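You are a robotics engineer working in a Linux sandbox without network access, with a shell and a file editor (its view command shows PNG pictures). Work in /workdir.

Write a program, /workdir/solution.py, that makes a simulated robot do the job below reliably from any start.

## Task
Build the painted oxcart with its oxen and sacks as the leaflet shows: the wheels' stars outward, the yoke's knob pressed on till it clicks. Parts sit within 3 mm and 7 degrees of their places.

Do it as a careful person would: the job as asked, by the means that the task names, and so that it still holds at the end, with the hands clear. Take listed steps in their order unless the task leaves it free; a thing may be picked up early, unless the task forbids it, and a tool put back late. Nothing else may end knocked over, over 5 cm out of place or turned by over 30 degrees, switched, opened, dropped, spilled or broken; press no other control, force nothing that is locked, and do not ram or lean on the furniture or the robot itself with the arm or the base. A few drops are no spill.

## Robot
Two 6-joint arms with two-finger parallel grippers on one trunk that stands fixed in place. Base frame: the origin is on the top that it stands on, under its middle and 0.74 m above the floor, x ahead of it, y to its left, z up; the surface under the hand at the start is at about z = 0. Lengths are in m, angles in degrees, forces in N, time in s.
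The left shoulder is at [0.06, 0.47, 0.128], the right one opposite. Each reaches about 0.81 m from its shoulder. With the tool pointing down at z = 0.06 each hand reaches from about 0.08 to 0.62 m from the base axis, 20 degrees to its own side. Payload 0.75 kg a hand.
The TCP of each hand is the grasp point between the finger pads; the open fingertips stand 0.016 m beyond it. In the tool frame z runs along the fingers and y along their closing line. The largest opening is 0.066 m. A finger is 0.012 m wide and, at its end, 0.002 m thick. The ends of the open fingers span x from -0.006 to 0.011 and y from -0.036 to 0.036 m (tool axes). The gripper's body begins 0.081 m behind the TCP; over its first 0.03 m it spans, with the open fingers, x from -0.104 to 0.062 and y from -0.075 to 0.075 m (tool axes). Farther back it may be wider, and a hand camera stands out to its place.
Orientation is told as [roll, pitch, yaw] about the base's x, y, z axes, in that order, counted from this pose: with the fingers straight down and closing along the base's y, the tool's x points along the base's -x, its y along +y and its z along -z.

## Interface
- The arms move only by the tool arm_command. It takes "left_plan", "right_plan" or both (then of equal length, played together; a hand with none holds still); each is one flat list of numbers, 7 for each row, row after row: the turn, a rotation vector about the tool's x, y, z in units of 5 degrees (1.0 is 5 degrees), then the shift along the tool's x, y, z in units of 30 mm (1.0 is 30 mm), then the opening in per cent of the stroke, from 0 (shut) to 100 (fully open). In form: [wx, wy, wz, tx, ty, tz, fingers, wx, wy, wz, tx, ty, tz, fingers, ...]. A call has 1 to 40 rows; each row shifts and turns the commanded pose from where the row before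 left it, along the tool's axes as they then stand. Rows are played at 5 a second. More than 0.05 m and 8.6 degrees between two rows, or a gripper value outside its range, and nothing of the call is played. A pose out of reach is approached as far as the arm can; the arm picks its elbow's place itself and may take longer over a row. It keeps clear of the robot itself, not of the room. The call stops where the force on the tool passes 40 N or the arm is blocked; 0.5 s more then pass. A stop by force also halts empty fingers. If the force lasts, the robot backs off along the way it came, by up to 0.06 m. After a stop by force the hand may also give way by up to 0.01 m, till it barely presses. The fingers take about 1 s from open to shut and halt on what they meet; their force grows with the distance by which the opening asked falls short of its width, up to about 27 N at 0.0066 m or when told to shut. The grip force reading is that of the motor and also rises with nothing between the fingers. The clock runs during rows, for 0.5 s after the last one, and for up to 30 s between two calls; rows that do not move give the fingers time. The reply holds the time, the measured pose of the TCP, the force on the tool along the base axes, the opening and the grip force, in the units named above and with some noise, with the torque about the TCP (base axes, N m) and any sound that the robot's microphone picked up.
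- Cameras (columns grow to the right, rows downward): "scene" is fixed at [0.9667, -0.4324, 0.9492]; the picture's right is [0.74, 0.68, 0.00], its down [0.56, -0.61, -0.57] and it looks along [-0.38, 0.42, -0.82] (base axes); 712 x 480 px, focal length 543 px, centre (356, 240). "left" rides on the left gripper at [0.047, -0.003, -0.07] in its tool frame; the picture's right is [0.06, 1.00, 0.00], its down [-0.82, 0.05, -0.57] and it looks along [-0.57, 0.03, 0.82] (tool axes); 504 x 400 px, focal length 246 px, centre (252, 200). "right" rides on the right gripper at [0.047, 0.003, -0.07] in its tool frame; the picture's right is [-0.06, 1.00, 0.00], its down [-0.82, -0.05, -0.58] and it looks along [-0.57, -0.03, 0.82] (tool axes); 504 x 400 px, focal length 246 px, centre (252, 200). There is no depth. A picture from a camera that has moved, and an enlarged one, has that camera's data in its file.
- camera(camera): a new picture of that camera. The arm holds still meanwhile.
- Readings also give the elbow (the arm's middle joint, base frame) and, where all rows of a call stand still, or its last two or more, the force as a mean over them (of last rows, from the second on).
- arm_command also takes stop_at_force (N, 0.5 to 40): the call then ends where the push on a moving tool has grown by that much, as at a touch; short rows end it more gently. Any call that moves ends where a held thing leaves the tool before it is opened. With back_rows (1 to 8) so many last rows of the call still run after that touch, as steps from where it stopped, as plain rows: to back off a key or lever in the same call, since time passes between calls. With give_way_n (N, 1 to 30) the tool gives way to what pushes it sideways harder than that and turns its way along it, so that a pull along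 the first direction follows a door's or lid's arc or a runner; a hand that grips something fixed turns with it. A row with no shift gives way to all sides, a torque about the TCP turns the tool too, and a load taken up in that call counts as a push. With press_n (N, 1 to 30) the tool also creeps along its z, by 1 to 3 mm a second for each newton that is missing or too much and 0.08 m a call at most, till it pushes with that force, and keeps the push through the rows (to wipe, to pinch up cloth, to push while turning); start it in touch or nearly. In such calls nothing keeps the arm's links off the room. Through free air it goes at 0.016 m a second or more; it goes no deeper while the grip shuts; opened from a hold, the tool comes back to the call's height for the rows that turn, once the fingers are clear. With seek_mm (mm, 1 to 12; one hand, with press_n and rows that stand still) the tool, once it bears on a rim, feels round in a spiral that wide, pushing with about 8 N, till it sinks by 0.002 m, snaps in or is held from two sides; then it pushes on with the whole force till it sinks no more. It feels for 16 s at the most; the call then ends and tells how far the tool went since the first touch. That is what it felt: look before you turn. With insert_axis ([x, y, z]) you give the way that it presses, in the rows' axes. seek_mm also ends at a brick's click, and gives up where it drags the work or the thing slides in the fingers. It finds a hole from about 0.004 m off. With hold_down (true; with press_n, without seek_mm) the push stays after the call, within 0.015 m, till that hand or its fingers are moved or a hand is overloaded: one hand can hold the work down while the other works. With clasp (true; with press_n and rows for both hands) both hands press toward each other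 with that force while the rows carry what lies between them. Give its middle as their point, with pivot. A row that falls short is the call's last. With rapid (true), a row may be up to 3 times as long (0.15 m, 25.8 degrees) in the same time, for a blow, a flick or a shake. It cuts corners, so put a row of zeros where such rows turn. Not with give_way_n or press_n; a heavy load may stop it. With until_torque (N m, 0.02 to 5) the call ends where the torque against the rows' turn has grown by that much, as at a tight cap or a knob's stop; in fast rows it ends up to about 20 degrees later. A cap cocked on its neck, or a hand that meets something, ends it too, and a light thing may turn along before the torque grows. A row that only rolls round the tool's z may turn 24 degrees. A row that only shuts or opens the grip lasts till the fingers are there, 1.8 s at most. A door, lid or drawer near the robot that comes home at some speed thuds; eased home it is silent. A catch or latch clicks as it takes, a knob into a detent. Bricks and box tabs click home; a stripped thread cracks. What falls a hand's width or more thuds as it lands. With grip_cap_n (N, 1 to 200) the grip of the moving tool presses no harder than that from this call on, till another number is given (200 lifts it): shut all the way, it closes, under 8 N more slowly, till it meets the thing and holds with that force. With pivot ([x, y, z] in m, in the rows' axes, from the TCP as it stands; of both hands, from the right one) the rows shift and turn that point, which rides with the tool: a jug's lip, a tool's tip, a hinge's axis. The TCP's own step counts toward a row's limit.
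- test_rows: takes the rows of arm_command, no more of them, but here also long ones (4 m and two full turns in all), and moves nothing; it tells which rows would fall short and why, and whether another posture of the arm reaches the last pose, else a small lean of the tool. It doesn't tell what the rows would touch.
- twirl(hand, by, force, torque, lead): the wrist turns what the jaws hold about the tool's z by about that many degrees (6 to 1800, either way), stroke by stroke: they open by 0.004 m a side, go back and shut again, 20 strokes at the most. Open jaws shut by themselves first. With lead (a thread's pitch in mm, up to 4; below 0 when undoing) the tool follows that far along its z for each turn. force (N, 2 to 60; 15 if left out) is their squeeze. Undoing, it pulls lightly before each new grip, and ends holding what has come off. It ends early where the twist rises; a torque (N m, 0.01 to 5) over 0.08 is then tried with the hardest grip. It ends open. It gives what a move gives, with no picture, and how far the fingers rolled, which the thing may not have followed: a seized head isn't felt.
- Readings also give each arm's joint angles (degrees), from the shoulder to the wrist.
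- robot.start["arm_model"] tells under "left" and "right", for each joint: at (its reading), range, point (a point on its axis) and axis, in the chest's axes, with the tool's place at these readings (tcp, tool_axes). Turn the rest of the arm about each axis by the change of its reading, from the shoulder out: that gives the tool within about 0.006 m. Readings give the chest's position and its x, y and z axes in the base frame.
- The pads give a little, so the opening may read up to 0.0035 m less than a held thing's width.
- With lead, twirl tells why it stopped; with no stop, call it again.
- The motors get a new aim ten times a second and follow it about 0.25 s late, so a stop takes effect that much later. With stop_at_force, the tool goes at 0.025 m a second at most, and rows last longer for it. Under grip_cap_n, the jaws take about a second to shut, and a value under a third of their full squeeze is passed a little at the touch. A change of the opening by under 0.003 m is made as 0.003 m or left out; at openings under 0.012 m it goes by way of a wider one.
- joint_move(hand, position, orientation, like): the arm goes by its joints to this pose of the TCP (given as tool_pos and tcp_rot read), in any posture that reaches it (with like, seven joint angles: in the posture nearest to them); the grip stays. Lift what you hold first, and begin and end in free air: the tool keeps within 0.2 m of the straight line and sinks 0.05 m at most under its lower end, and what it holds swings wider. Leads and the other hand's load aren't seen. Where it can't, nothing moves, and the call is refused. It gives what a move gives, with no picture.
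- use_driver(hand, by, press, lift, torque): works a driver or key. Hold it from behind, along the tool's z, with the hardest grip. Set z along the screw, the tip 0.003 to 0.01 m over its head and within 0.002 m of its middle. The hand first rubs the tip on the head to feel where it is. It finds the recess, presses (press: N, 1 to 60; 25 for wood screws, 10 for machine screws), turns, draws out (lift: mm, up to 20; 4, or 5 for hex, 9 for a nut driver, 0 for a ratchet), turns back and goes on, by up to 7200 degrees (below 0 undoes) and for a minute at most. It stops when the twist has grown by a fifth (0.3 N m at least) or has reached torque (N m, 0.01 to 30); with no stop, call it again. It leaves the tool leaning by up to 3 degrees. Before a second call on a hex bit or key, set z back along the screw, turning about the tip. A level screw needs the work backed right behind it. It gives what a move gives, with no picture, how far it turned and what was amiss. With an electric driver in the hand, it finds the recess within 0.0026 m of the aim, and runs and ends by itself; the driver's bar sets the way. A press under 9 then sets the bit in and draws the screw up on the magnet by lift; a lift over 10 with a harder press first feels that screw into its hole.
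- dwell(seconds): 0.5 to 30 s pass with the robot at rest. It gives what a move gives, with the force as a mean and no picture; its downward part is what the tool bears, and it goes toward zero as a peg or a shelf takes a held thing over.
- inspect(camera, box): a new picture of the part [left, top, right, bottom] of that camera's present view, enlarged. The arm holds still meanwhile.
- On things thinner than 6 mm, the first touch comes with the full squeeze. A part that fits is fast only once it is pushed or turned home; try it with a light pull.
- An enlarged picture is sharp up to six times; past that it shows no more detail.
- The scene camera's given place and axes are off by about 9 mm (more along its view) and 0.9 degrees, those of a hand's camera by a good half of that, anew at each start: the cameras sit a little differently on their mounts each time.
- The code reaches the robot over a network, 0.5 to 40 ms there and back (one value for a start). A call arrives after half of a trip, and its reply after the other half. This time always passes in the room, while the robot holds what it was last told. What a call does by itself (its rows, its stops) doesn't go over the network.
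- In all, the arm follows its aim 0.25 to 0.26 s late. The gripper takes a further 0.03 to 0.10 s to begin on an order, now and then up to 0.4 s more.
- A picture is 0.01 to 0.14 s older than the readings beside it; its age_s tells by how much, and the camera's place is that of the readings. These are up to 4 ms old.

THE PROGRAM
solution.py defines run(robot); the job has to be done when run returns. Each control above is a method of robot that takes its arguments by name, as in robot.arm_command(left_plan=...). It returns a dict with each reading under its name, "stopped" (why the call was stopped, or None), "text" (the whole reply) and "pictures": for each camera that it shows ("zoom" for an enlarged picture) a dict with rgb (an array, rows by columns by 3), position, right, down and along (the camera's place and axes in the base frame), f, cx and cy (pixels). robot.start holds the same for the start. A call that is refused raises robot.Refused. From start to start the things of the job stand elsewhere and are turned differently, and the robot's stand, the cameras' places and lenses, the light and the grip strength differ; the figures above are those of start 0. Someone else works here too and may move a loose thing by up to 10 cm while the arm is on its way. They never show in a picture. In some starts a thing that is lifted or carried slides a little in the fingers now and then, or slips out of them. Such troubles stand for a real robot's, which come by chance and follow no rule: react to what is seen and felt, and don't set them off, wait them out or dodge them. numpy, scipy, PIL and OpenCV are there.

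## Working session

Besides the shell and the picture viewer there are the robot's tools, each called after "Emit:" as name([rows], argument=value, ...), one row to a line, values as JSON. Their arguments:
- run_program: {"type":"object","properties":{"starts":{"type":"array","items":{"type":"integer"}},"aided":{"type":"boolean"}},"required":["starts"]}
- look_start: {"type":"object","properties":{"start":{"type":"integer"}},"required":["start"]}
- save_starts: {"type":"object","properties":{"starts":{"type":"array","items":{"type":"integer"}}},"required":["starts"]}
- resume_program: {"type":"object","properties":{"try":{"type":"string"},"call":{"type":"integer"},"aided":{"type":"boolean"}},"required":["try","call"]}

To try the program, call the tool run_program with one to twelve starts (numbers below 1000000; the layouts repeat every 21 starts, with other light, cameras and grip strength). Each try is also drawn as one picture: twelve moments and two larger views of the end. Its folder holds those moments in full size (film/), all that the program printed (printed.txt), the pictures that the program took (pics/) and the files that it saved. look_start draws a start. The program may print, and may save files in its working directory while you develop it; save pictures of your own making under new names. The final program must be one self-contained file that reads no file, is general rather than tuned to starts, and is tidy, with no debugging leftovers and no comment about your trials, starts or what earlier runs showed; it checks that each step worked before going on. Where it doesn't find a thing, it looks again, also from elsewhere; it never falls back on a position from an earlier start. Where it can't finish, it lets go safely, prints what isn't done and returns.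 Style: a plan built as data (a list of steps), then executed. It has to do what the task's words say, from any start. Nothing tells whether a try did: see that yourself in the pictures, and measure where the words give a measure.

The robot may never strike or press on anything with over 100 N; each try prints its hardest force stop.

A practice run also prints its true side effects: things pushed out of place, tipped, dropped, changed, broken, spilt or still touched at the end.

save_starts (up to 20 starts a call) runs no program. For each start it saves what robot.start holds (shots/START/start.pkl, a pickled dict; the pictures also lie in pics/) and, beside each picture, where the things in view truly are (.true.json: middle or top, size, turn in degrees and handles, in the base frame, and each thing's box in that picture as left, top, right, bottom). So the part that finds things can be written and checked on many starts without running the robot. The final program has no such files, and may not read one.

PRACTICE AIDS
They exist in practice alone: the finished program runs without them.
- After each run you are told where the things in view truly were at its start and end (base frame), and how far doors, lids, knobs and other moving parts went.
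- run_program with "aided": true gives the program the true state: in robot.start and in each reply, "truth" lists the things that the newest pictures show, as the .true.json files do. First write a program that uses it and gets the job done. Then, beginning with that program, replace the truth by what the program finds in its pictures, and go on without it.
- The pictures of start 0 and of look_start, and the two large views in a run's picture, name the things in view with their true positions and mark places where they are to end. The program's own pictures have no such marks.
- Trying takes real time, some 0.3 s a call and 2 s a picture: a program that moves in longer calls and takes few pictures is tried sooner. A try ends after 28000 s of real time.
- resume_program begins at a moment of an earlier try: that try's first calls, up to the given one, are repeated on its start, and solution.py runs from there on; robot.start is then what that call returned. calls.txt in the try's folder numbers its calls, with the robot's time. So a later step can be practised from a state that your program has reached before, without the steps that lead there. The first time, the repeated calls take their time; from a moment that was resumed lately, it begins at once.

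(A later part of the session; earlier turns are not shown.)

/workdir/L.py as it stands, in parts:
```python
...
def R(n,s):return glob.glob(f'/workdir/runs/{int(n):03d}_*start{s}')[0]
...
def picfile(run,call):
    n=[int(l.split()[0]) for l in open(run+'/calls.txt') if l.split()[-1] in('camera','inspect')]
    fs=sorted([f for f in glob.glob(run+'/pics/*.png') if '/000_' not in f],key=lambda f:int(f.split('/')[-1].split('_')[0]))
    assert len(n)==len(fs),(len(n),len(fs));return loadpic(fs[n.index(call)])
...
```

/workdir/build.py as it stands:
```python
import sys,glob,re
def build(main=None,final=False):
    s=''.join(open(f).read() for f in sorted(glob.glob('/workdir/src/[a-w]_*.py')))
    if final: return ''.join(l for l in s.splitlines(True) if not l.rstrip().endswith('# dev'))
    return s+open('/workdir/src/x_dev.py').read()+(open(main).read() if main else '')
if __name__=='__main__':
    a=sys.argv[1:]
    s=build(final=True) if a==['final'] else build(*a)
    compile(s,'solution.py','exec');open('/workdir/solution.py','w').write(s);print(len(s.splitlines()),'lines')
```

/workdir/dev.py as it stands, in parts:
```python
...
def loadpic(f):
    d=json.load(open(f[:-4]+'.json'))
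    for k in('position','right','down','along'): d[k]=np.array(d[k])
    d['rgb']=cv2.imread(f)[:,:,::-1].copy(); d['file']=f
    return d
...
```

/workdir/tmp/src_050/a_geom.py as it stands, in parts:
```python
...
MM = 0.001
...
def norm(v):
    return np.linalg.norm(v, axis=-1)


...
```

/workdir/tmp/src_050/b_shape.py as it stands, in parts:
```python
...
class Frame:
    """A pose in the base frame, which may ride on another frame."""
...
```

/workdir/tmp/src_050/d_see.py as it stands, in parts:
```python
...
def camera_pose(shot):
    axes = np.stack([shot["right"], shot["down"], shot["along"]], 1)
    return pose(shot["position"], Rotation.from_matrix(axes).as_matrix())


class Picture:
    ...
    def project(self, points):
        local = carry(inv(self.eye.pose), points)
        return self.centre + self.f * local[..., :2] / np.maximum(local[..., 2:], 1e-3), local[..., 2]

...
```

Emit:
run_program(starts=[150,151,152,153,154,155,156,157,158,159,160,161])

```text
start 150: the program ran to its end; ended at 2534 s after 2234 calls; force stops 0; side effects: none; picture: runs/050_start150/film.png
truly, at the start (base frame, m): oxcart bed middle [0.505, -0.018, 0.056], turned 91.0 degrees; oxcart wheel middle [0.415, -0.409, 0.061], turned -91.0 degrees; linchpin middle [0.339, -0.376, 0.015], turned 36.0 degrees; grooved stake middle [0.52, -0.345, 0.045], turned 90.0 degrees; grooved stake middle [0.52, -0.285, 0.045], turned 90.0 degrees; cart side middle [0.415, -0.335, 0.034], turned -180.0 degrees; cart gate middle [0.375, -0.235, 0.04], turned 90.0 degrees; toy coffee sack middle [0.469, -0.178, 0.044], turned 6.0 degrees; white ox middle [0.569, -0.188, 0.05], turned -130.0 degrees; oxcart wheel middle [0.434, 0.414, 0.061], turned -92.0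 degrees; linchpin middle [0.451, 0.23, 0.025], turned -104.0 degrees; grooved stake middle [0.535, 0.345, 0.045], turned 87.0 degrees; grooved stake middle [0.532, 0.285, 0.045], turned 87.0 degrees; cart side middle [0.43, 0.341, 0.034], turned 177.0 degrees; cart gate middle [0.384, 0.243, 0.04], turned 87.0 degrees; toy coffee sack middle [0.612, 0.288, 0.044], turned -93.0 degrees
truly, at the end (base frame, m): oxcart bed middle [0.418, -0.021, 0.056], turned 82.0 degrees; oxcart wheel middle [0.335, -0.074, 0.069], turned -8.0 degrees; linchpin middle [0.332, -0.09, 0.074], turned 93.0 degrees; grooved stake middle [0.396, -0.059, 0.112], turned 172.0 degrees; grooved stake middle [0.281, -0.042, 0.112], turned 172.0 degrees; cart side middle [0.339, -0.05, 0.116], turned 172.0 degrees; cart gate middle [0.402, -0.019, 0.122], turned 82.0 degrees; toy coffee sack middle [0.372, -0.015, 0.126], turned 82.0 degrees; white ox middle [0.499, -0.074, 0.057], turned 82.0 degrees; oxcart wheel middle [0.353, 0.052, 0.069], turned -8.0 degrees; linchpin middle [0.355, 0.069, 0.074], turned -154.0 degrees; grooved stake middle [0.292, 0.037, 0.112], turned -8.0 degrees; grooved stake middle [0.407, 0.02, 0.112], turned 81.0 degrees; cart side middle [0.35, 0.029, 0.116], turned 172.0 degrees; cart gate middle [0.287, -0.003, 0.122], turned 82.0 degrees; toy coffee sack middle [0.317, -0.008, 0.126], turned -101.0 degrees
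left wheel: the jaws don't get round the black ox
left wheel: the right arm didn't get where it was sent
The oxcart is built.

start 151: the program ran to its end; ended at 1763 s after 1697 calls; force stops 0; side effects: none; picture: runs/050_start151/film.png
truly, at the start (base frame, m): oxcart bed middle [0.476, 0.036, 0.056], turned 87.0 degrees; oxcart wheel middle [0.399, -0.365, 0.061], turned -88.0 degrees; linchpin middle [0.337, -0.318, 0.025], turned -94.0 degrees; grooved stake middle [0.5, -0.296, 0.045], turned 93.0 degrees; grooved stake middle [0.497, -0.236, 0.045], turned 93.0 degrees; cart side middle [0.395, -0.292, 0.034], turned -177.0 degrees; cart gate middle [0.349, -0.194, 0.04], turned 93.0 degrees; toy coffee sack middle [0.435, -0.209, 0.044], turned 37.0 degrees; white ox middle [0.573, -0.16, 0.05], turned -169.0 degrees; oxcart wheel middle [0.409, 0.457, 0.061], turned -83.0 degrees; linchpin middle [0.635, 0.279, 0.025], turned -167.0 degrees; grooved stake middle [0.521, 0.407, 0.045], turned 97.0 degrees; grooved stake middle [0.528, 0.347, 0.045], turned 97.0 degrees; cart side middle [0.418, 0.384, 0.034], turned -173.0 degrees; cart gate middle [0.39, 0.28, 0.04], turned 97.0 degrees; toy coffee sack middle [0.464, 0.317, 0.044], turned 94.0 degrees
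truly, at the end (base frame, m): oxcart bed middle [0.408, 0.033, 0.056], turned 92.0 degrees; oxcart wheel middle [0.335, -0.033, 0.069], turned 2.0 degrees; linchpin middle [0.335, -0.049, 0.074], turned -100.0 degrees; grooved stake middle [0.392, -0.008, 0.112], turned -178.0 degrees; grooved stake middle [0.276, -0.011, 0.112], turned -179.0 degrees; cart side middle [0.334, -0.009, 0.116], turned 1.0 degrees; cart gate middle [0.275, 0.029, 0.122], turned 91.0 degrees; toy coffee sack middle [0.306, 0.031, 0.126], turned 97.0 degrees; white ox middle [0.497, -0.004, 0.057], turned 92.0 degrees; oxcart wheel middle [0.331, 0.095, 0.069], turned 2.0 degrees; linchpin middle [0.331, 0.111, 0.074], turned 121.0 degrees; grooved stake middle [0.39, 0.072, 0.112], turned 1.0 degrees; grooved stake middle [0.274, 0.07, 0.112], turned 2.0 degrees; cart side middle [0.332, 0.071, 0.116], turned -179.0 degrees; cart gate middle [0.391, 0.032, 0.122], turned 92.0 degrees; toy coffee sack middle [0.36, 0.031, 0.126], turned 44.0 degrees
The oxcart is built.

start 152: the program ran to its end; ended at 2261 s after 1998 calls; force stops 0; side effects: none; picture: runs/050_start152/film.png
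truly, at the start (base frame, m): oxcart bed middle [0.478, 0.02, 0.056], turned -96.0 degrees; oxcart wheel middle [0.351, -0.388, 0.061], turned -101.0 degrees; linchpin middle [0.436, -0.377, 0.025], turned 76.0 degrees; grooved stake middle [0.464, -0.341, 0.045], turned 81.0 degrees; grooved stake middle [0.474, -0.282, 0.045], turned 81.0 degrees; cart side middle [0.362, -0.315, 0.034], turned 171.0 degrees; cart gate middle [0.338, -0.21, 0.04], turned 81.0 degrees; toy coffee sack middle [0.425, -0.209, 0.044], turned 131.0 degrees; white ox middle [0.529, -0.181, 0.05], turned -158.0 degrees; oxcart wheel middle [0.415, 0.409, 0.061], turned -90.0 degrees; linchpin middle [0.602, 0.414, 0.025], turned 118.0 degrees; grooved stake middle [0.52, 0.345, 0.045], turned 90.0 degrees; grooved stake middle [0.52, 0.285, 0.045], turned 90.0 degrees; cart side middle [0.415, 0.335, 0.034], turned -180.0 degrees; cart gate middle [0.375, 0.235, 0.04], turned 90.0 degrees; toy coffee sack middle [0.499, 0.185, 0.044], turned 67.0 degrees
truly, at the end (base frame, m): oxcart bed middle [0.47, 0.041, 0.056], turned -83.0 degrees; oxcart wheel middle [0.552, -0.013, 0.068], turned -173.0 degrees; grooved stake middle [0.607, 0.017, 0.112], turned 7.0 degrees; grooved stake middle [0.492, 0.003, 0.112], turned 97.0 degrees; cart side middle [0.55, 0.011, 0.116], turned -173.0 degrees; cart gate middle [0.487, 0.044, 0.122], turned 96.0 degrees; toy coffee sack middle [0.519, 0.047, 0.126], turned 20.0 degrees; white ox middle [0.378, 0.071, 0.057], turned -83.0 degrees; oxcart wheel middle [0.537, 0.114, 0.069], turned 8.0 degrees; linchpin middle [0.536, 0.129, 0.074], turned 47.0 degrees; grooved stake middle [0.483, 0.083, 0.112], turned 7.0 degrees; grooved stake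 middle [0.598, 0.096, 0.112], turned 97.0 degrees; cart side middle [0.541, 0.09, 0.116], turned -173.0 degrees; cart gate middle [0.603, 0.057, 0.122], turned 97.0 degrees; toy coffee sack middle [0.571, 0.052, 0.126], turned 28.0 degrees; black ox middle [0.388, -0.009, 0.057], turned -84.0 degrees
The oxcart is built.

start 153: the program ran to its end; ended at 2003 s after 1946 calls; force stops 0; side effects: none; picture: runs/050_start153/film.png
truly, at the start (base frame, m): oxcart bed middle [0.497, 0.018, 0.056], turned 91.0 degrees; oxcart wheel middle [0.415, -0.409, 0.061], turned -91.0 degrees; linchpin middle [0.557, -0.342, 0.025], turned 54.0 degrees; grooved stake middle [0.52, -0.345, 0.045], turned 90.0 degrees; grooved stake middle [0.52, -0.285, 0.045], turned 90.0 degrees; cart side middle [0.415, -0.335, 0.034], turned -180.0 degrees; cart gate middle [0.375, -0.235, 0.04], turned 90.0 degrees; toy coffee sack middle [0.474, -0.189, 0.044], turned 87.0 degrees; white ox middle [0.598, -0.174, 0.05], turned 143.0 degrees; oxcart wheel middle [0.436, 0.409, 0.061], turned -92.0 degrees; linchpin middle [0.65, 0.408, 0.025], turned -76.0 degrees; grooved stake middle [0.539, 0.344, 0.045], turned 89.0 degrees; grooved stake middle [0.538, 0.284, 0.045], turned 89.0 degrees; cart side middle [0.434, 0.336, 0.034], turned 179.0 degrees; cart gate middle [0.393, 0.236, 0.04], turned 89.0 degrees; toy coffee sack middle [0.594, 0.397, 0.044], turned 84.0 degrees
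truly, at the end (base frame, m): oxcart bed middle [0.406, 0.046, 0.056], turned 86.0 degrees; oxcart wheel middle [0.327, -0.014, 0.069], turned -4.0 degrees; linchpin middle [0.326, -0.029, 0.074], turned 134.0 degrees; grooved stake middle [0.27, 0.015, 0.112], turned 176.0 degrees; grooved stake middle [0.386, 0.007, 0.112], turned 176.0 degrees; cart side middle [0.329, 0.011, 0.116], turned 176.0 degrees; cart gate middle [0.273, 0.055, 0.122], turned 86.0 degrees; toy coffee sack middle [0.304, 0.054, 0.126], turned 145.0 degrees; white ox middle [0.491, 0.001, 0.057], turned 86.0 degrees; oxcart wheel middle [0.335, 0.115, 0.068], turned 176.0 degrees; linchpin middle [0.336, 0.131, 0.074], turned -166.0 degrees; grooved stake middle [0.392, 0.087, 0.112], turned -4.0 degrees; grooved stake middle [0.276, 0.095, 0.112], turned -4.0 degrees; cart side middle [0.334, 0.091, 0.116], turned 176.0 degrees; cart gate middle [0.389, 0.047, 0.122], turned 86.0 degrees; toy coffee sack middle [0.359, 0.049, 0.126], turned 36.0 degrees
right side: the side has shifted in the fingers, which would be in the way
The oxcart is built.

start 154: the program ran to its end; ended at 1770 s after 1681 calls; force stops 0; side effects: none; picture: runs/050_start154/film.png
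truly, at the start (base frame, m): oxcart bed middle [0.489, 0.018, 0.056], turned 88.0 degrees; oxcart wheel middle [0.411, -0.419, 0.061], turned -87.0 degrees; linchpin middle [0.543, -0.338, 0.025], turned 61.0 degrees; grooved stake middle [0.512, -0.349, 0.045], turned 93.0 degrees; grooved stake middle [0.509, -0.29, 0.045], turned 93.0 degrees; cart side middle [0.407, -0.345, 0.034], turned -177.0 degrees; cart gate middle [0.361, -0.248, 0.04], turned 93.0 degrees; toy coffee sack middle [0.427, -0.207, 0.044], turned -43.0 degrees; white ox middle [0.609, -0.178, 0.05], turned -166.0 degrees; oxcart wheel middle [0.407, 0.387, 0.061], turned -85.0 degrees; linchpin middle [0.612, 0.387, 0.025], turned -145.0 degrees; grooved stake middle [0.519, 0.337, 0.045], turned 97.0 degrees; grooved stake middle [0.526, 0.278, 0.045], turned 97.0 degrees; cart side middle [0.416, 0.314, 0.034], turned -173.0 degrees; cart gate middle [0.389, 0.21, 0.04], turned 97.0 degrees; toy coffee sack middle [0.626, 0.292, 0.044], turned 18.0 degrees
truly, at the end (base frame, m): oxcart bed middle [0.425, -0.012, 0.056], turned 89.0 degrees; oxcart wheel middle [0.349, -0.074, 0.069], turned -1.0 degrees; linchpin middle [0.349, -0.09, 0.074], turned 134.0 degrees; grooved stake middle [0.407, -0.051, 0.112], turned 178.0 degrees; grooved stake middle [0.291, -0.049, 0.112], turned 179.0 degrees; cart side middle [0.349, -0.05, 0.116], turned 179.0 degrees; cart gate middle [0.409, -0.011, 0.122], turned 88.0 degrees; toy coffee sack middle [0.377, -0.011, 0.126], turned -47.0 degrees; white ox middle [0.512, -0.053, 0.057], turned 89.0 degrees; oxcart wheel middle [0.351, 0.054, 0.068], turned -1.0 degrees; linchpin middle [0.352, 0.07, 0.074], turned 137.0 degrees; grooved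 stake middle [0.409, 0.029, 0.112], turned -1.0 degrees; grooved stake middle [0.293, 0.031, 0.112], turned -2.0 degrees; cart side middle [0.351, 0.029, 0.116], turned 179.0 degrees; cart gate middle [0.292, -0.01, 0.122], turned 89.0 degrees; toy coffee sack middle [0.323, -0.01, 0.126], turned -23.0 degrees
The oxcart is built.

start 155: the program ran to its end; ended at 2083 s after 1960 calls; force stops 0; side effects: none; picture: runs/050_start155/film.png
truly, at the start (base frame, m): oxcart bed middle [0.435, 0.067, 0.056], turned -91.0 degrees; oxcart wheel middle [0.369, -0.356, 0.061], turned -93.0 degrees; linchpin middle [0.456, -0.323, 0.025], turned 123.0 degrees; grooved stake middle [0.473, -0.292, 0.045], turned 90.0 degrees; grooved stake middle [0.473, -0.232, 0.045], turned 90.0 degrees; cart side middle [0.368, -0.283, 0.034], turned -180.0 degrees; cart gate middle [0.327, -0.183, 0.04], turned 90.0 degrees; toy coffee sack middle [0.408, -0.21, 0.044], turned 103.0 degrees; white ox middle [0.504, -0.117, 0.05], turned 31.0 degrees; oxcart wheel middle [0.364, 0.459, 0.061], turned -87.0 degrees; linchpin middle [0.415, 0.495, 0.015], turned -20.0 degrees; grooved stake middle [0.47, 0.397, 0.045], turned 91.0 degrees; grooved stake middle [0.471, 0.337, 0.045], turned 91.0 degrees; cart side middle [0.365, 0.385, 0.034], turned -179.0 degrees; cart gate middle [0.327, 0.285, 0.04], turned 91.0 degrees; toy coffee sack middle [0.419, 0.215, 0.044], turned -59.0 degrees
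truly, at the end (base frame, m): oxcart bed middle [0.421, 0.047, 0.056], turned -81.0 degrees; oxcart wheel middle [0.505, -0.006, 0.069], turned -171.0 degrees; linchpin middle [0.507, -0.021, 0.074], turned 133.0 degrees; grooved stake middle [0.558, 0.028, 0.112], turned 99.0 degrees; grooved stake middle [0.443, 0.011, 0.112], turned -171.0 degrees; cart side middle [0.5, 0.019, 0.116], turned 8.0 degrees; cart gate middle [0.437, 0.051, 0.122], turned -82.0 degrees; toy coffee sack middle [0.466, 0.054, 0.126], turned -91.0 degrees; white ox middle [0.328, 0.073, 0.057], turned -81.0 degrees; oxcart wheel middle [0.485, 0.121, 0.068], turned 9.0 degrees; linchpin middle [0.482, 0.137, 0.074], turned 87.0 degrees; grooved stake middle [0.431, 0.09, 0.112], turned 9.0 degrees; grooved stake middle [0.546, 0.107, 0.112], turned 9.0 degrees; cart side middle [0.488, 0.098, 0.116], turned 8.0 degrees; cart gate middle [0.551, 0.066, 0.122], turned -81.0 degrees; toy coffee sack middle [0.519, 0.062, 0.126], turned 16.0 degrees
white ox: the right arm was stopped: stopped in row 8 (right hand): the held thing left the tool; the commanded pose is now the measured one
The oxcart is built.

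start 156: the program ran to its end; ended at 2309 s after 2065 calls; force stops 0; side effects: none; picture: runs/050_start156/film.png
truly, at the start (base frame, m): oxcart bed middle [0.532, -0.032, 0.056], turned 88.0 degrees; oxcart wheel middle [0.437, -0.399, 0.061], turned -95.0 degrees; linchpin middle [0.385, -0.358, 0.025], turned 88.0 degrees; grooved stake middle [0.547, -0.344, 0.045], turned 85.0 degrees; grooved stake middle [0.552, -0.284, 0.045], turned 85.0 degrees; cart side middle [0.443, -0.326, 0.034], turned 175.0 degrees; cart gate middle [0.411, -0.223, 0.04], turned 85.0 degrees; toy coffee sack middle [0.475, -0.246, 0.044], turned 118.0 degrees; white ox middle [0.655, -0.268, 0.05], turned -17.0 degrees; oxcart wheel middle [0.465, 0.409, 0.061], turned -88.0 degrees; linchpin middle [0.636, 0.408, 0.025], turned 84.0 degrees; grooved stake middle [0.57, 0.345, 0.045], turned 90.0 degrees; grooved stake middle [0.57, 0.285, 0.045], turned 90.0 degrees; cart side middle [0.465, 0.335, 0.034], turned -180.0 degrees; cart gate middle [0.425, 0.235, 0.04], turned 90.0 degrees; toy coffee sack middle [0.499, 0.209, 0.044], turned 128.0 degrees
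truly, at the end (base frame, m): oxcart bed middle [0.476, -0.051, 0.056], turned 88.0 degrees; oxcart wheel middle [0.398, -0.111, 0.068], turned 178.0 degrees; grooved stake middle [0.458, -0.09, 0.112], turned 88.0 degrees; grooved stake middle [0.342, -0.085, 0.112], turned 178.0 degrees; cart side middle [0.4, -0.087, 0.116], turned 178.0 degrees; cart gate middle [0.459, -0.049, 0.122], turned 88.0 degrees; toy coffee sack middle [0.429, -0.048, 0.126], turned 108.0 degrees; white ox middle [0.562, -0.094, 0.057], turned 88.0 degrees; oxcart wheel middle [0.404, 0.016, 0.068], turned -2.0 degrees; linchpin middle [0.404, 0.032, 0.074], turned -6.0 degrees; grooved stake middle [0.345, -0.005, 0.112], turned -2.0 degrees; grooved stake middle [0.46, -0.01, 0.112], turned -2.0 degrees; cart side middle [0.402, -0.008, 0.116], turned -2.0 degrees; cart gate middle [0.344, -0.044, 0.122], turned 88.0 degrees; toy coffee sack middle [0.374, -0.046, 0.126], turned 76.0 degrees; black ox middle [0.565, -0.014, 0.057], turned 88.0 degrees
knob: the knob isn't where it should be
The oxcart is built.

start 157: the program ran to its end; ended at 1951 s after 1881 calls; force stops 0; side effects: none; picture: runs/050_start157/film.png
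truly, at the start (base frame, m): oxcart bed middle [0.498, -0.014, 0.056], turned 93.0 degrees; oxcart wheel middle [0.39, -0.385, 0.061], turned -99.0 degrees; linchpin middle [0.477, -0.283, 0.025], turned 109.0 degrees; grooved stake middle [0.503, -0.339, 0.045], turned 81.0 degrees; grooved stake middle [0.513, -0.28, 0.045], turned 81.0 degrees; cart side middle [0.401, -0.313, 0.034], turned 171.0 degrees; cart gate middle [0.377, -0.208, 0.04], turned 81.0 degrees; toy coffee sack middle [0.491, -0.165, 0.044], turned 16.0 degrees; white ox middle [0.609, -0.204, 0.05], turned -134.0 degrees; oxcart wheel middle [0.411, 0.383, 0.061], turned -91.0 degrees; linchpin middle [0.58, 0.413, 0.025], turned -127.0 degrees; grooved stake middle [0.517, 0.322, 0.045], turned 91.0 degrees; grooved stake middle [0.518, 0.262, 0.045], turned 91.0 degrees; cart side middle [0.412, 0.31, 0.034], turned -179.0 degrees; cart gate middle [0.374, 0.209, 0.04], turned 91.0 degrees; toy coffee sack middle [0.638, 0.381, 0.044], turned 4.0 degrees
truly, at the end (base frame, m): oxcart bed middle [0.408, -0.013, 0.056], turned 89.0 degrees; grooved stake middle [0.391, -0.053, 0.112], turned 178.0 degrees; grooved stake middle [0.274, -0.052, 0.112], turned 180.0 degrees; cart side middle [0.332, -0.053, 0.116], turned 180.0 degrees; cart gate middle [0.391, -0.012, 0.122], turned 90.0 degrees; toy coffee sack middle [0.359, -0.013, 0.126], turned 55.0 degrees; white ox middle [0.496, -0.054, 0.057], turned 89.0 degrees; oxcart wheel middle [0.334, 0.051, 0.069], turned 179.0 degrees; linchpin middle [0.334, 0.067, 0.074], turned 159.0 degrees; grooved stake middle [0.391, 0.027, 0.112], turned 0.0 degrees; grooved stake middle [0.275, 0.028, 0.112], turned -1.0 degrees; cart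 side middle [0.333, 0.028, 0.116], turned 180.0 degrees; cart gate middle [0.274, -0.012, 0.122], turned 89.0 degrees; toy coffee sack middle [0.306, -0.014, 0.126], turned -62.0 degrees; black ox middle [0.496, 0.025, 0.057], turned 89.0 degrees; ox yoke middle [0.523, -0.015, 0.099], turned -91.0 degrees
black ox: the left arm was stopped: stopped in row 2 (left hand): the held thing left the tool; the commanded pose is now the measured one
The oxcart is built.

start 158: the program ran to its end; ended at 2370 s after 2109 calls; force stops 0; side effects: none; picture: runs/050_start158/film.png
truly, at the start (base frame, m): oxcart bed middle [0.553, 0.109, 0.056], turned 92.0 degrees; oxcart wheel middle [0.465, -0.309, 0.061], turned -90.0 degrees; linchpin middle [0.386, -0.221, 0.015], turned 179.0 degrees; grooved stake middle [0.57, -0.245, 0.045], turned 90.0 degrees; grooved stake middle [0.57, -0.185, 0.045], turned 90.0 degrees; cart side middle [0.465, -0.235, 0.034], turned -180.0 degrees; cart gate middle [0.425, -0.135, 0.04], turned 90.0 degrees; toy coffee sack middle [0.566, -0.07, 0.044], turned 127.0 degrees; white ox middle [0.689, -0.103, 0.05], turned 178.0 degrees; oxcart wheel middle [0.473, 0.488, 0.061], turned -86.0 degrees; linchpin middle [0.468, 0.317, 0.025], turned -99.0 degrees; grooved stake middle [0.581, 0.43, 0.045], turned 93.0 degrees; grooved stake middle [0.584, 0.37, 0.045], turned 93.0 degrees; cart side middle [0.477, 0.415, 0.034], turned -177.0 degrees; cart gate middle [0.442, 0.313, 0.04], turned 93.0 degrees; toy coffee sack middle [0.494, 0.25, 0.044], turned -89.0 degrees
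truly, at the end (base frame, m): oxcart bed middle [0.473, 0.008, 0.056], turned 81.0 degrees; oxcart wheel middle [0.389, -0.044, 0.068], turned 171.0 degrees; linchpin middle [0.387, -0.06, 0.074], turned -133.0 degrees; grooved stake middle [0.335, -0.011, 0.112], turned 171.0 degrees; grooved stake middle [0.45, -0.029, 0.112], turned 171.0 degrees; cart side middle [0.393, -0.02, 0.116], turned 171.0 degrees; cart gate middle [0.342, 0.029, 0.122], turned 81.0 degrees; toy coffee sack middle [0.372, 0.023, 0.126], turned 109.0 degrees; white ox middle [0.553, -0.045, 0.057], turned 82.0 degrees; oxcart wheel middle [0.408, 0.084, 0.068], turned 171.0 degrees; linchpin middle [0.411, 0.099, 0.074], turned -42.0 degrees; grooved stake middle [0.462, 0.05, 0.112], turned 81.0 degrees; grooved stake middle [0.347, 0.068, 0.112], turned -9.0 degrees; cart side middle [0.405, 0.059, 0.116], turned 171.0 degrees; cart gate middle [0.456, 0.011, 0.122], turned 82.0 degrees; toy coffee sack middle [0.425, 0.017, 0.126], turned -143.0 degrees
black ox: the black ox isn't where it should be
The oxcart is built.

start 159: the program ran to its end; ended at 2401 s after 2193 calls; force stops 0; side effects: none; picture: runs/050_start159/film.png
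truly, at the start (base frame, m): oxcart bed middle [0.498, 0.082, 0.056], turned 92.0 degrees; oxcart wheel middle [0.391, -0.352, 0.061], turned -95.0 degrees; grooved stake middle [0.501, -0.296, 0.045], turned 86.0 degrees; grooved stake middle [0.505, -0.237, 0.045], turned 86.0 degrees; cart side middle [0.397, -0.279, 0.034], turned 176.0 degrees; cart gate middle [0.364, -0.176, 0.04], turned 86.0 degrees; toy coffee sack middle [0.445, -0.202, 0.044], turned 72.0 degrees; white ox middle [0.583, -0.137, 0.05], turned -9.0 degrees; oxcart wheel middle [0.387, 0.455, 0.061], turned -76.0 degrees; linchpin middle [0.585, 0.499, 0.025], turned -118.0 degrees; grooved stake middle [0.504, 0.419, 0.045], turned 104.0 degrees; grooved stake middle [0.518, 0.361, 0.045], turned 104.0 degrees; cart side middle [0.404, 0.384, 0.034], turned -166.0 degrees; cart gate middle [0.389, 0.277, 0.04], turned 104.0 degrees; toy coffee sack middle [0.532, 0.192, 0.025], turned -56.0 degrees; black ox middle [0.655, 0.3, 0.05], turned 60.0 degrees
truly, at the end (base frame, m): oxcart bed middle [0.395, -0.003, 0.056], turned 89.0 degrees; oxcart wheel middle [0.319, -0.066, 0.068], turned 179.0 degrees; grooved stake middle [0.377, -0.043, 0.112], turned 179.0 degrees; grooved stake middle [0.261, -0.041, 0.112], turned -179.0 degrees; cart side middle [0.319, -0.042, 0.116], turned 180.0 degrees; cart gate middle [0.261, -0.001, 0.122], turned 89.0 degrees; toy coffee sack middle [0.292, -0.001, 0.126], turned 90.0 degrees; white ox middle [0.481, -0.044, 0.057], turned 89.0 degrees; oxcart wheel middle [0.321, 0.062, 0.068], turned -1.0 degrees; linchpin middle [0.321, 0.078, 0.074], turned 131.0 degrees; grooved stake middle [0.378, 0.037, 0.112], turned -1.0 degrees; grooved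 stake middle [0.262, 0.039, 0.112], turned -2.0 degrees; cart side middle [0.32, 0.038, 0.116], turned 179.0 degrees; cart gate middle [0.378, -0.002, 0.122], turned 89.0 degrees; toy coffee sack middle [0.348, -0.001, 0.126], turned -90.0 degrees; black ox middle [0.483, 0.035, 0.057], turned 89.0 degrees
right linchpin: the linchpin lies otherwise than it seemed
white ox: the right arm was stopped: stopped in row 3 (right hand): the held thing left the tool; the commanded pose is now the measured one
white ox: the white ox has shifted in the fingers, which would be in the way
yoke: the yoke can't be set in from this grip
The oxcart is built.

start 160: the program ran to its end; ended at 2718 s after 2426 calls; force stops 0; side effects: none; picture: runs/050_start160/film.png
truly, at the start (base frame, m): oxcart bed middle [0.525, 0.039, 0.056], turned -108.0 degrees; oxcart wheel middle [0.465, -0.359, 0.061], turned -91.0 degrees; linchpin middle [0.617, -0.285, 0.025], turned -136.0 degrees; grooved stake middle [0.57, -0.295, 0.045], turned 90.0 degrees; grooved stake middle [0.57, -0.235, 0.045], turned 90.0 degrees; cart side middle [0.465, -0.285, 0.034], turned -180.0 degrees; cart gate middle [0.425, -0.185, 0.04], turned 90.0 degrees; toy coffee sack middle [0.484, -0.217, 0.044], turned -137.0 degrees; white ox middle [0.662, -0.189, 0.05], turned -87.0 degrees; oxcart wheel middle [0.465, 0.459, 0.061], turned -92.0 degrees; linchpin middle [0.481, 0.207, 0.015], turned 156.0 degrees; grooved stake middle [0.57, 0.395, 0.045], turned 90.0 degrees; grooved stake middle [0.57, 0.335, 0.045], turned 90.0 degrees; cart side middle [0.465, 0.385, 0.034], turned 180.0 degrees; cart gate middle [0.425, 0.285, 0.04], turned 90.0 degrees; toy coffee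 sack middle [0.64, 0.44, 0.044], turned -69.0 degrees
truly, at the end (base frame, m): oxcart bed middle [0.488, 0.095, 0.056], turned -83.0 degrees; oxcart wheel middle [0.57, 0.038, 0.068], turned -173.0 degrees; grooved stake middle [0.509, 0.056, 0.112], turned -174.0 degrees; grooved stake middle [0.624, 0.07, 0.112], turned 97.0 degrees; cart side middle [0.566, 0.063, 0.116], turned -174.0 degrees; cart gate middle [0.62, 0.11, 0.122], turned 96.0 degrees; toy coffee sack middle [0.59, 0.104, 0.126], turned 173.0 degrees; white ox middle [0.396, 0.124, 0.057], turned -83.0 degrees; oxcart wheel middle [0.555, 0.167, 0.068], turned 6.0 degrees; linchpin middle [0.553, 0.183, 0.074], turned 15.0 degrees; grooved stake middle [0.615, 0.149, 0.112], turned 98.0 degrees; grooved stake middle [0.5, 0.136, 0.112], turned 97.0 degrees; cart side middle [0.557, 0.142, 0.116], turned 7.0 degrees; cart gate middle [0.505, 0.096, 0.122], turned -84.0 degrees; toy coffee sack middle [0.536, 0.1, 0.126], turned -112.0 degrees; black ox middle [0.405, 0.045, 0.057], turned -83.0 degrees
rear right stake: the stake has shifted in the fingers, which would be in the way
The oxcart is built.

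start 161: the program ran to its end; ended at 2608 s after 2156 calls; force stops 0; side effects: none; picture: runs/050_start161/film.png
truly, at the start (base frame, m): oxcart bed middle [0.471, -0.019, 0.056], turned -79.0 degrees; oxcart wheel middle [0.402, -0.409, 0.061], turned -93.0 degrees; linchpin middle [0.558, -0.394, 0.025], turned -52.0 degrees; grooved stake middle [0.507, -0.347, 0.045], turned 89.0 degrees; grooved stake middle [0.508, -0.287, 0.045], turned 89.0 degrees; cart side middle [0.403, -0.335, 0.034], turned 179.0 degrees; cart gate middle [0.364, -0.235, 0.04], turned 89.0 degrees; toy coffee sack middle [0.439, -0.231, 0.044], turned 89.0 degrees; white ox middle [0.55, -0.198, 0.05], turned -82.0 degrees; oxcart wheel middle [0.412, 0.414, 0.061], turned -88.0 degrees; linchpin middle [0.402, 0.259, 0.025], turned -109.0 degrees; grooved stake middle [0.518, 0.352, 0.045], turned 91.0 degrees; grooved stake middle [0.518, 0.292, 0.045], turned 91.0 degrees; cart side middle [0.413, 0.34, 0.034], turned -179.0 degrees; cart gate middle [0.374, 0.24, 0.04], turned 91.0 degrees; toy coffee sack middle [0.478, 0.243, 0.044], turned 84.0 degrees
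truly, at the end (base frame, m): oxcart bed middle [0.429, -0.005, 0.056], turned -105.0 degrees; oxcart wheel middle [0.485, -0.087, 0.068], turned 165.0 degrees; grooved stake middle [0.435, -0.048, 0.112], turned 166.0 degrees; grooved stake middle [0.547, -0.079, 0.112], turned -15.0 degrees; cart side middle [0.492, -0.064, 0.116], turned -15.0 degrees; cart gate middle [0.557, -0.04, 0.122], turned 75.0 degrees; toy coffee sack middle [0.527, -0.033, 0.126], turned 0.0 degrees; white ox middle [0.355, 0.056, 0.057], turned -105.0 degrees; oxcart wheel middle [0.518, 0.037, 0.068], turned -15.0 degrees; linchpin middle [0.523, 0.052, 0.074], turned -94.0 degrees; grooved stake middle [0.568, -0.001, 0.112], turned 75.0 degrees; grooved stake middle [0.456, 0.029, 0.112], turned 75.0 degrees; cart side middle [0.512, 0.013, 0.116], turned -15.0 degrees; cart gate middle [0.445, -0.01, 0.122], turned 75.0 degrees; toy coffee sack middle [0.476, -0.017, 0.126], turned -174.0 degrees; black ox middle [0.334, -0.02, 0.057], turned -105.0 degrees
The oxcart is built.
```

```bash
cd /workdir; ls runs/050_start150 runs/050_start150/film; ls runs/050_start150/pics | sort -n | tail -8; cat > tmp/v50.py <<'E'
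import numpy as np
# start: stakes(4), sacks(2), oxen, wheels
D={150:([(396,-59),(281,-42),(292,37),(407,20)],[(372,-15),(317,-8)],[(499,-74)],[(335,-74),(353,52)]),
151:([(392,-8),(276,-11),(390,72),(274,70)],[(306,31),(360,31)],[(497,-4)],[(335,-33),(331,95)]),
152:([(607,17),(492,3),(483,83),(598,96)],[(519,47),(571,52)],[(378,71),(388,-9)],[(552,-13),(537,114)]),
153:([(270,15),(386,7),(392,87),(276,95)],[(304,54),(359,49)],[(491,1)],[(327,-14),(335,115)]),
154:([(407,-51),(291,-49),(409,29),(293,31)],[(377,-11),(323,-10)],[(512,-53)],[(349,-74),(351,54)]),
155:([(558,28),(443,11),(431,90),(546,107)],[(466,54),(519,62)],[(328,73)],[(505,-6),(485,121)]),
156:([(458,-90),(342,-85),(345,-5),(460,-10)],[(429,-48),(374,-46)],[(562,-94),(565,-14)],[(398,-111),(404,16)]),
157:([(391,-53),(274,-52),(391,27),(275,28)],[(359,-13),(306,-14)],[(496,-54),(496,25)],[(334,51)]),
158:([(335,-11),(450,-29),(462,50),(347,68)],[(372,23),(425,17)],[(553,-45)],[(389,-44),(408,84)]),
159:([(377,-43),(261,-41),(378,37),(262,39)],[(292,-1),(348,-1)],[(481,-44),(483,35)],[(319,-66),(321,62)]),
160:([(509,56),(624,70),(615,149),(500,136)],[(590,104),(536,100)],[(396,124),(405,45)],[(570,38),(555,167)]),
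161:([(435,-48),(547,-79),(568,-1),(456,29)],[(527,-33),(476,-17)],[(355,56),(334,-20)],[(485,-87),(518,37)])}
for s,(st,*rest) in D.items():
    st=np.array(st,float);c=st.mean(0);x=np.linalg.svd(st-c)[2][0];x*=np.sign((np.array(rest[1][0])-c)@x);B=np.array([x,[-x[1],x[0]]])
    print(s,*[n+' '+' '.join('(%.1f %.1f)'%tuple(B@(np.array(p)-c)) for p in g) for n,g in zip(('sacks','oxen','wheels'),rest)])
E
./py tmp/v50.py; sed -n '/^PLAN/,/^$/p' solution.py; cmp solution.py tmp/final_050.py && echo same
```

```text
runs/050_start150:
calls.txt
film
film.png
pics
printed.txt
solution.py

runs/050_start150/film:
00_0s.png
01_63s.png
02_121s.png
03_236s.png
04_372s.png
05_588s.png
06_861s.png
07_1069s.png
08_1318s.png
09_1714s.png
10_2122s.png
11_2534s.png
2298_zoom.json
2298_zoom.png
2299_zoom.json
2299_zoom.png
2300_zoom.json
2300_zoom.png
2301_zoom.json
2301_zoom.png
150 sacks (28.3 0.3) (-27.1 -1.2) oxen (162.8 -38.4) wheels (0.8 -63.6) (-0.8 63.6)
151 sacks (-27.0 0.7) (27.0 -0.2) oxen (163.3 -37.8) wheels (0.8 -63.8) (-0.8 64.3)
152 sacks (26.1 -0.4) (-26.1 0.9) oxen (163.2 -41.2) (162.9 39.4) wheels (0.6 63.1) (0.2 -64.7)
153 sacks (-27.1 1.3) (28.1 -0.2) oxen (162.8 -39.8) wheels (0.1 -65.1) (-0.1 64.1)
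154 sacks (27.0 -0.7) (-27.0 -0.3) oxen (162.4 -41.3) wheels (-0.3 -64.0) (0.3 64.0)
155 sacks (28.9 0.9) (-24.7 0.5) oxen (162.8 -37.6) wheels (-1.1 65.8) (0.6 -62.7)
156 sacks (27.7 1.0) (-27.3 0.0) oxen (163.0 -37.7) (161.7 42.3) wheels (0.2 -63.6) (-0.7 63.6)
157 sacks (26.3 -0.2) (-26.7 -1.8) oxen (163.7 -39.8) (162.8 39.2) wheels (0.6 63.5)
158 sacks (-26.7 -0.7) (26.6 1.7) oxen (162.8 -39.2) wheels (0.7 -64.2) (-0.9 65.2)
159 sacks (-27.5 0.4) (28.5 1.6) oxen (162.4 -38.5) (162.7 40.5) wheels (0.9 -64.0) (0.1 64.0)
160 sacks (-27.9 2.1) (26.1 -0.4) oxen (162.2 -41.1) (162.8 38.4) wheels (-0.1 65.2) (-0.8 -64.6)
161 sacks (-26.8 1.2) (26.6 -0.7) oxen (162.6 -39.2) (162.8 39.6) wheels (-0.5 64.4) (0.4 -63.9)
PLAN = [
    *(Step(f"{side} wheel", "wheel", pose(np.array([AXLE_X, s * 59.2, AXLE_Z + 0.8]) * MM, tool_rotation(EZ, s * EY)),
           -s * EY, 33.6 * MM, 14 * MM) for side, s in SIDE.items()),
    *(standing(f"{side} linchpin", "linchpin", AXLE_X, s * 80, 59, 0, 15, 16) for side, s in SIDE.items()),
    *(standing(f"{end} {side} stake", "stake", AXLE_X + e * 58, s * 40, DECK_TOP, 0, 12, 16)
      for end, e in (("front", 1), ("rear", -1)) for side, s in SIDE.items()),
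    *(standing(f"{side} side", "side", AXLE_X, s * 40, DECK_TOP, 0, 53, 16) for side, s in SIDE.items()),
    standing("front gate", "gate", AXLE_X + 58, 0, DECK_TOP, 90, 53, 16),
    standing("rear gate", "gate", AXLE_X - 58, 0, DECK_TOP, 90, 53, 16),
    standing("front sack", "sack", AXLE_X + 27, 0, DECK_TOP, 0, 0, 75),
    standing("rear sack", "sack", AXLE_X - 27, 0, DECK_TOP, 0, 0, 75),
    standing("white ox", "white ox", 86.6, -40, PLATE_TOP + 0.7, 0, 5.5, 25),
    standing("black ox", "black ox", 86.6, 40, PLATE_TOP + 0.7, 0, 5.5, 25),
    standing("yoke", "yoke", POLE_PIN_X, 0, 90, 90, 21, 16),
    standing("knob", "knob", POLE_PIN_X, 0, 102, 0, 9, 16)]

same
```

View /workdir/runs/050_start156/film.png

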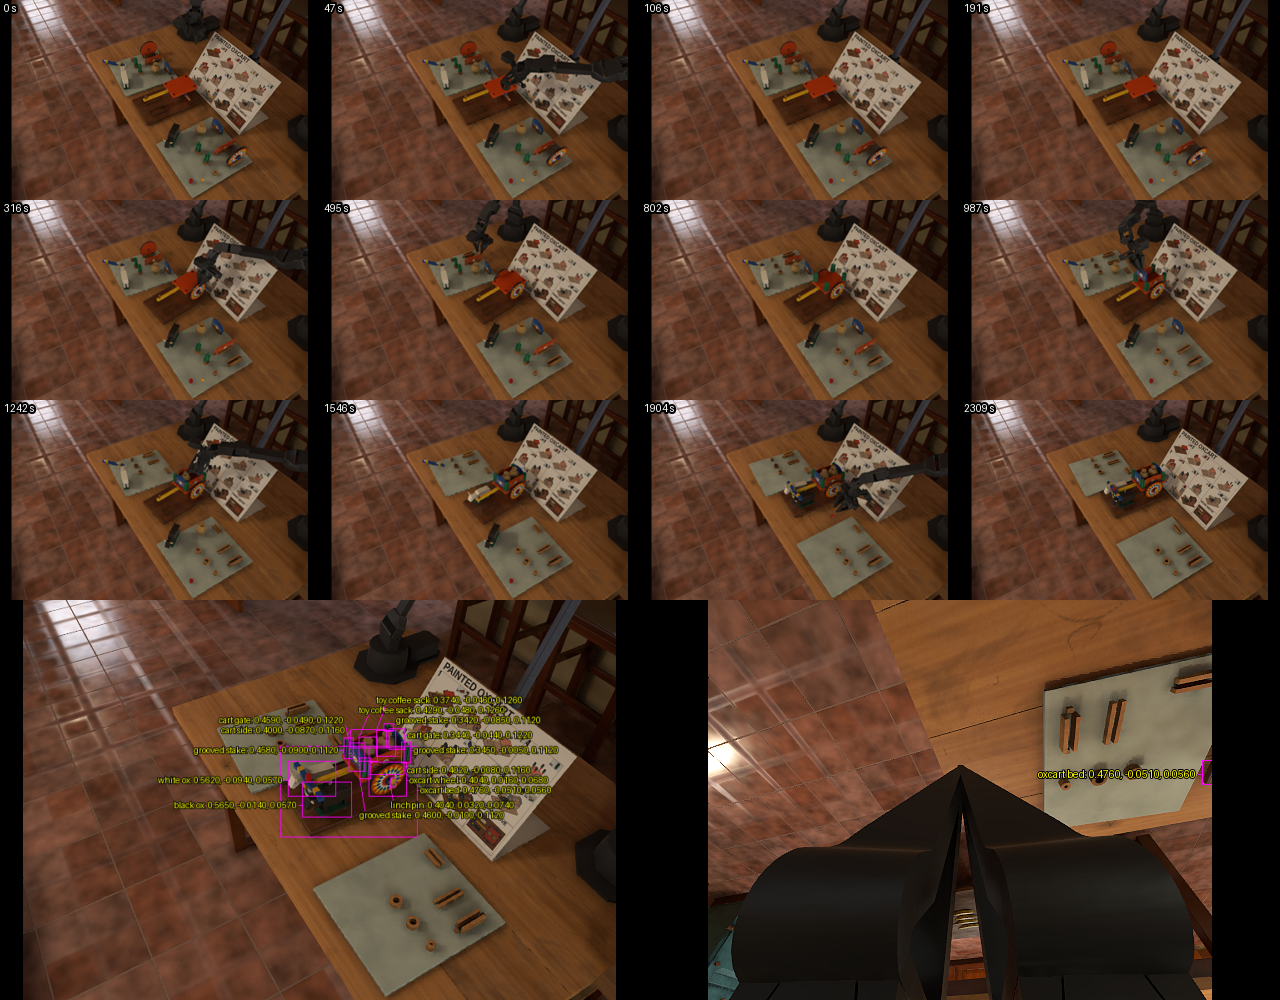

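```bash
cd /workdir; cat > tmp/v51.py <<'E'
from L import *
B={150:(418,-21),151:(408,33),152:(470,41),153:(406,46),154:(425,-12),155:(421,47),156:(476,-51),157:(408,-13),158:(473,8),159:(395,-3),160:(488,95),161:(429,-5)}
o=[]
for s,b in B.items():
    fs=sorted(glob.glob(R(50,s)+'/pics/*.png'),key=lambda f:int(f.split('/')[-1].split('_')[0]))
    for f in fs[::-1]:
        d=loadpic(f);p=Picture(d,Frame(camera_pose(d)));u,z=p.project(np.r_[b,56]*MM)
        if norm(u-p.size/2)<80 and p.f/z<2300:break
    im=(255*(p.rgb/255.)**.7).astype(np.uint8)[:,30:690].copy();cv2.putText(im,f"{s} -{len(fs)-fs.index(f)}",(5,25),0,.8,(255,255,0),2);o.append(im)
for k in (0,1):cv2.imwrite(f'tmp/m{k+1}.png',np.vstack([np.hstack(o[6*k+i:6*k+i+3]) for i in (0,3)])[:,:,::-1])
E
./py tmp/v51.py
```

```text
(no output)
```

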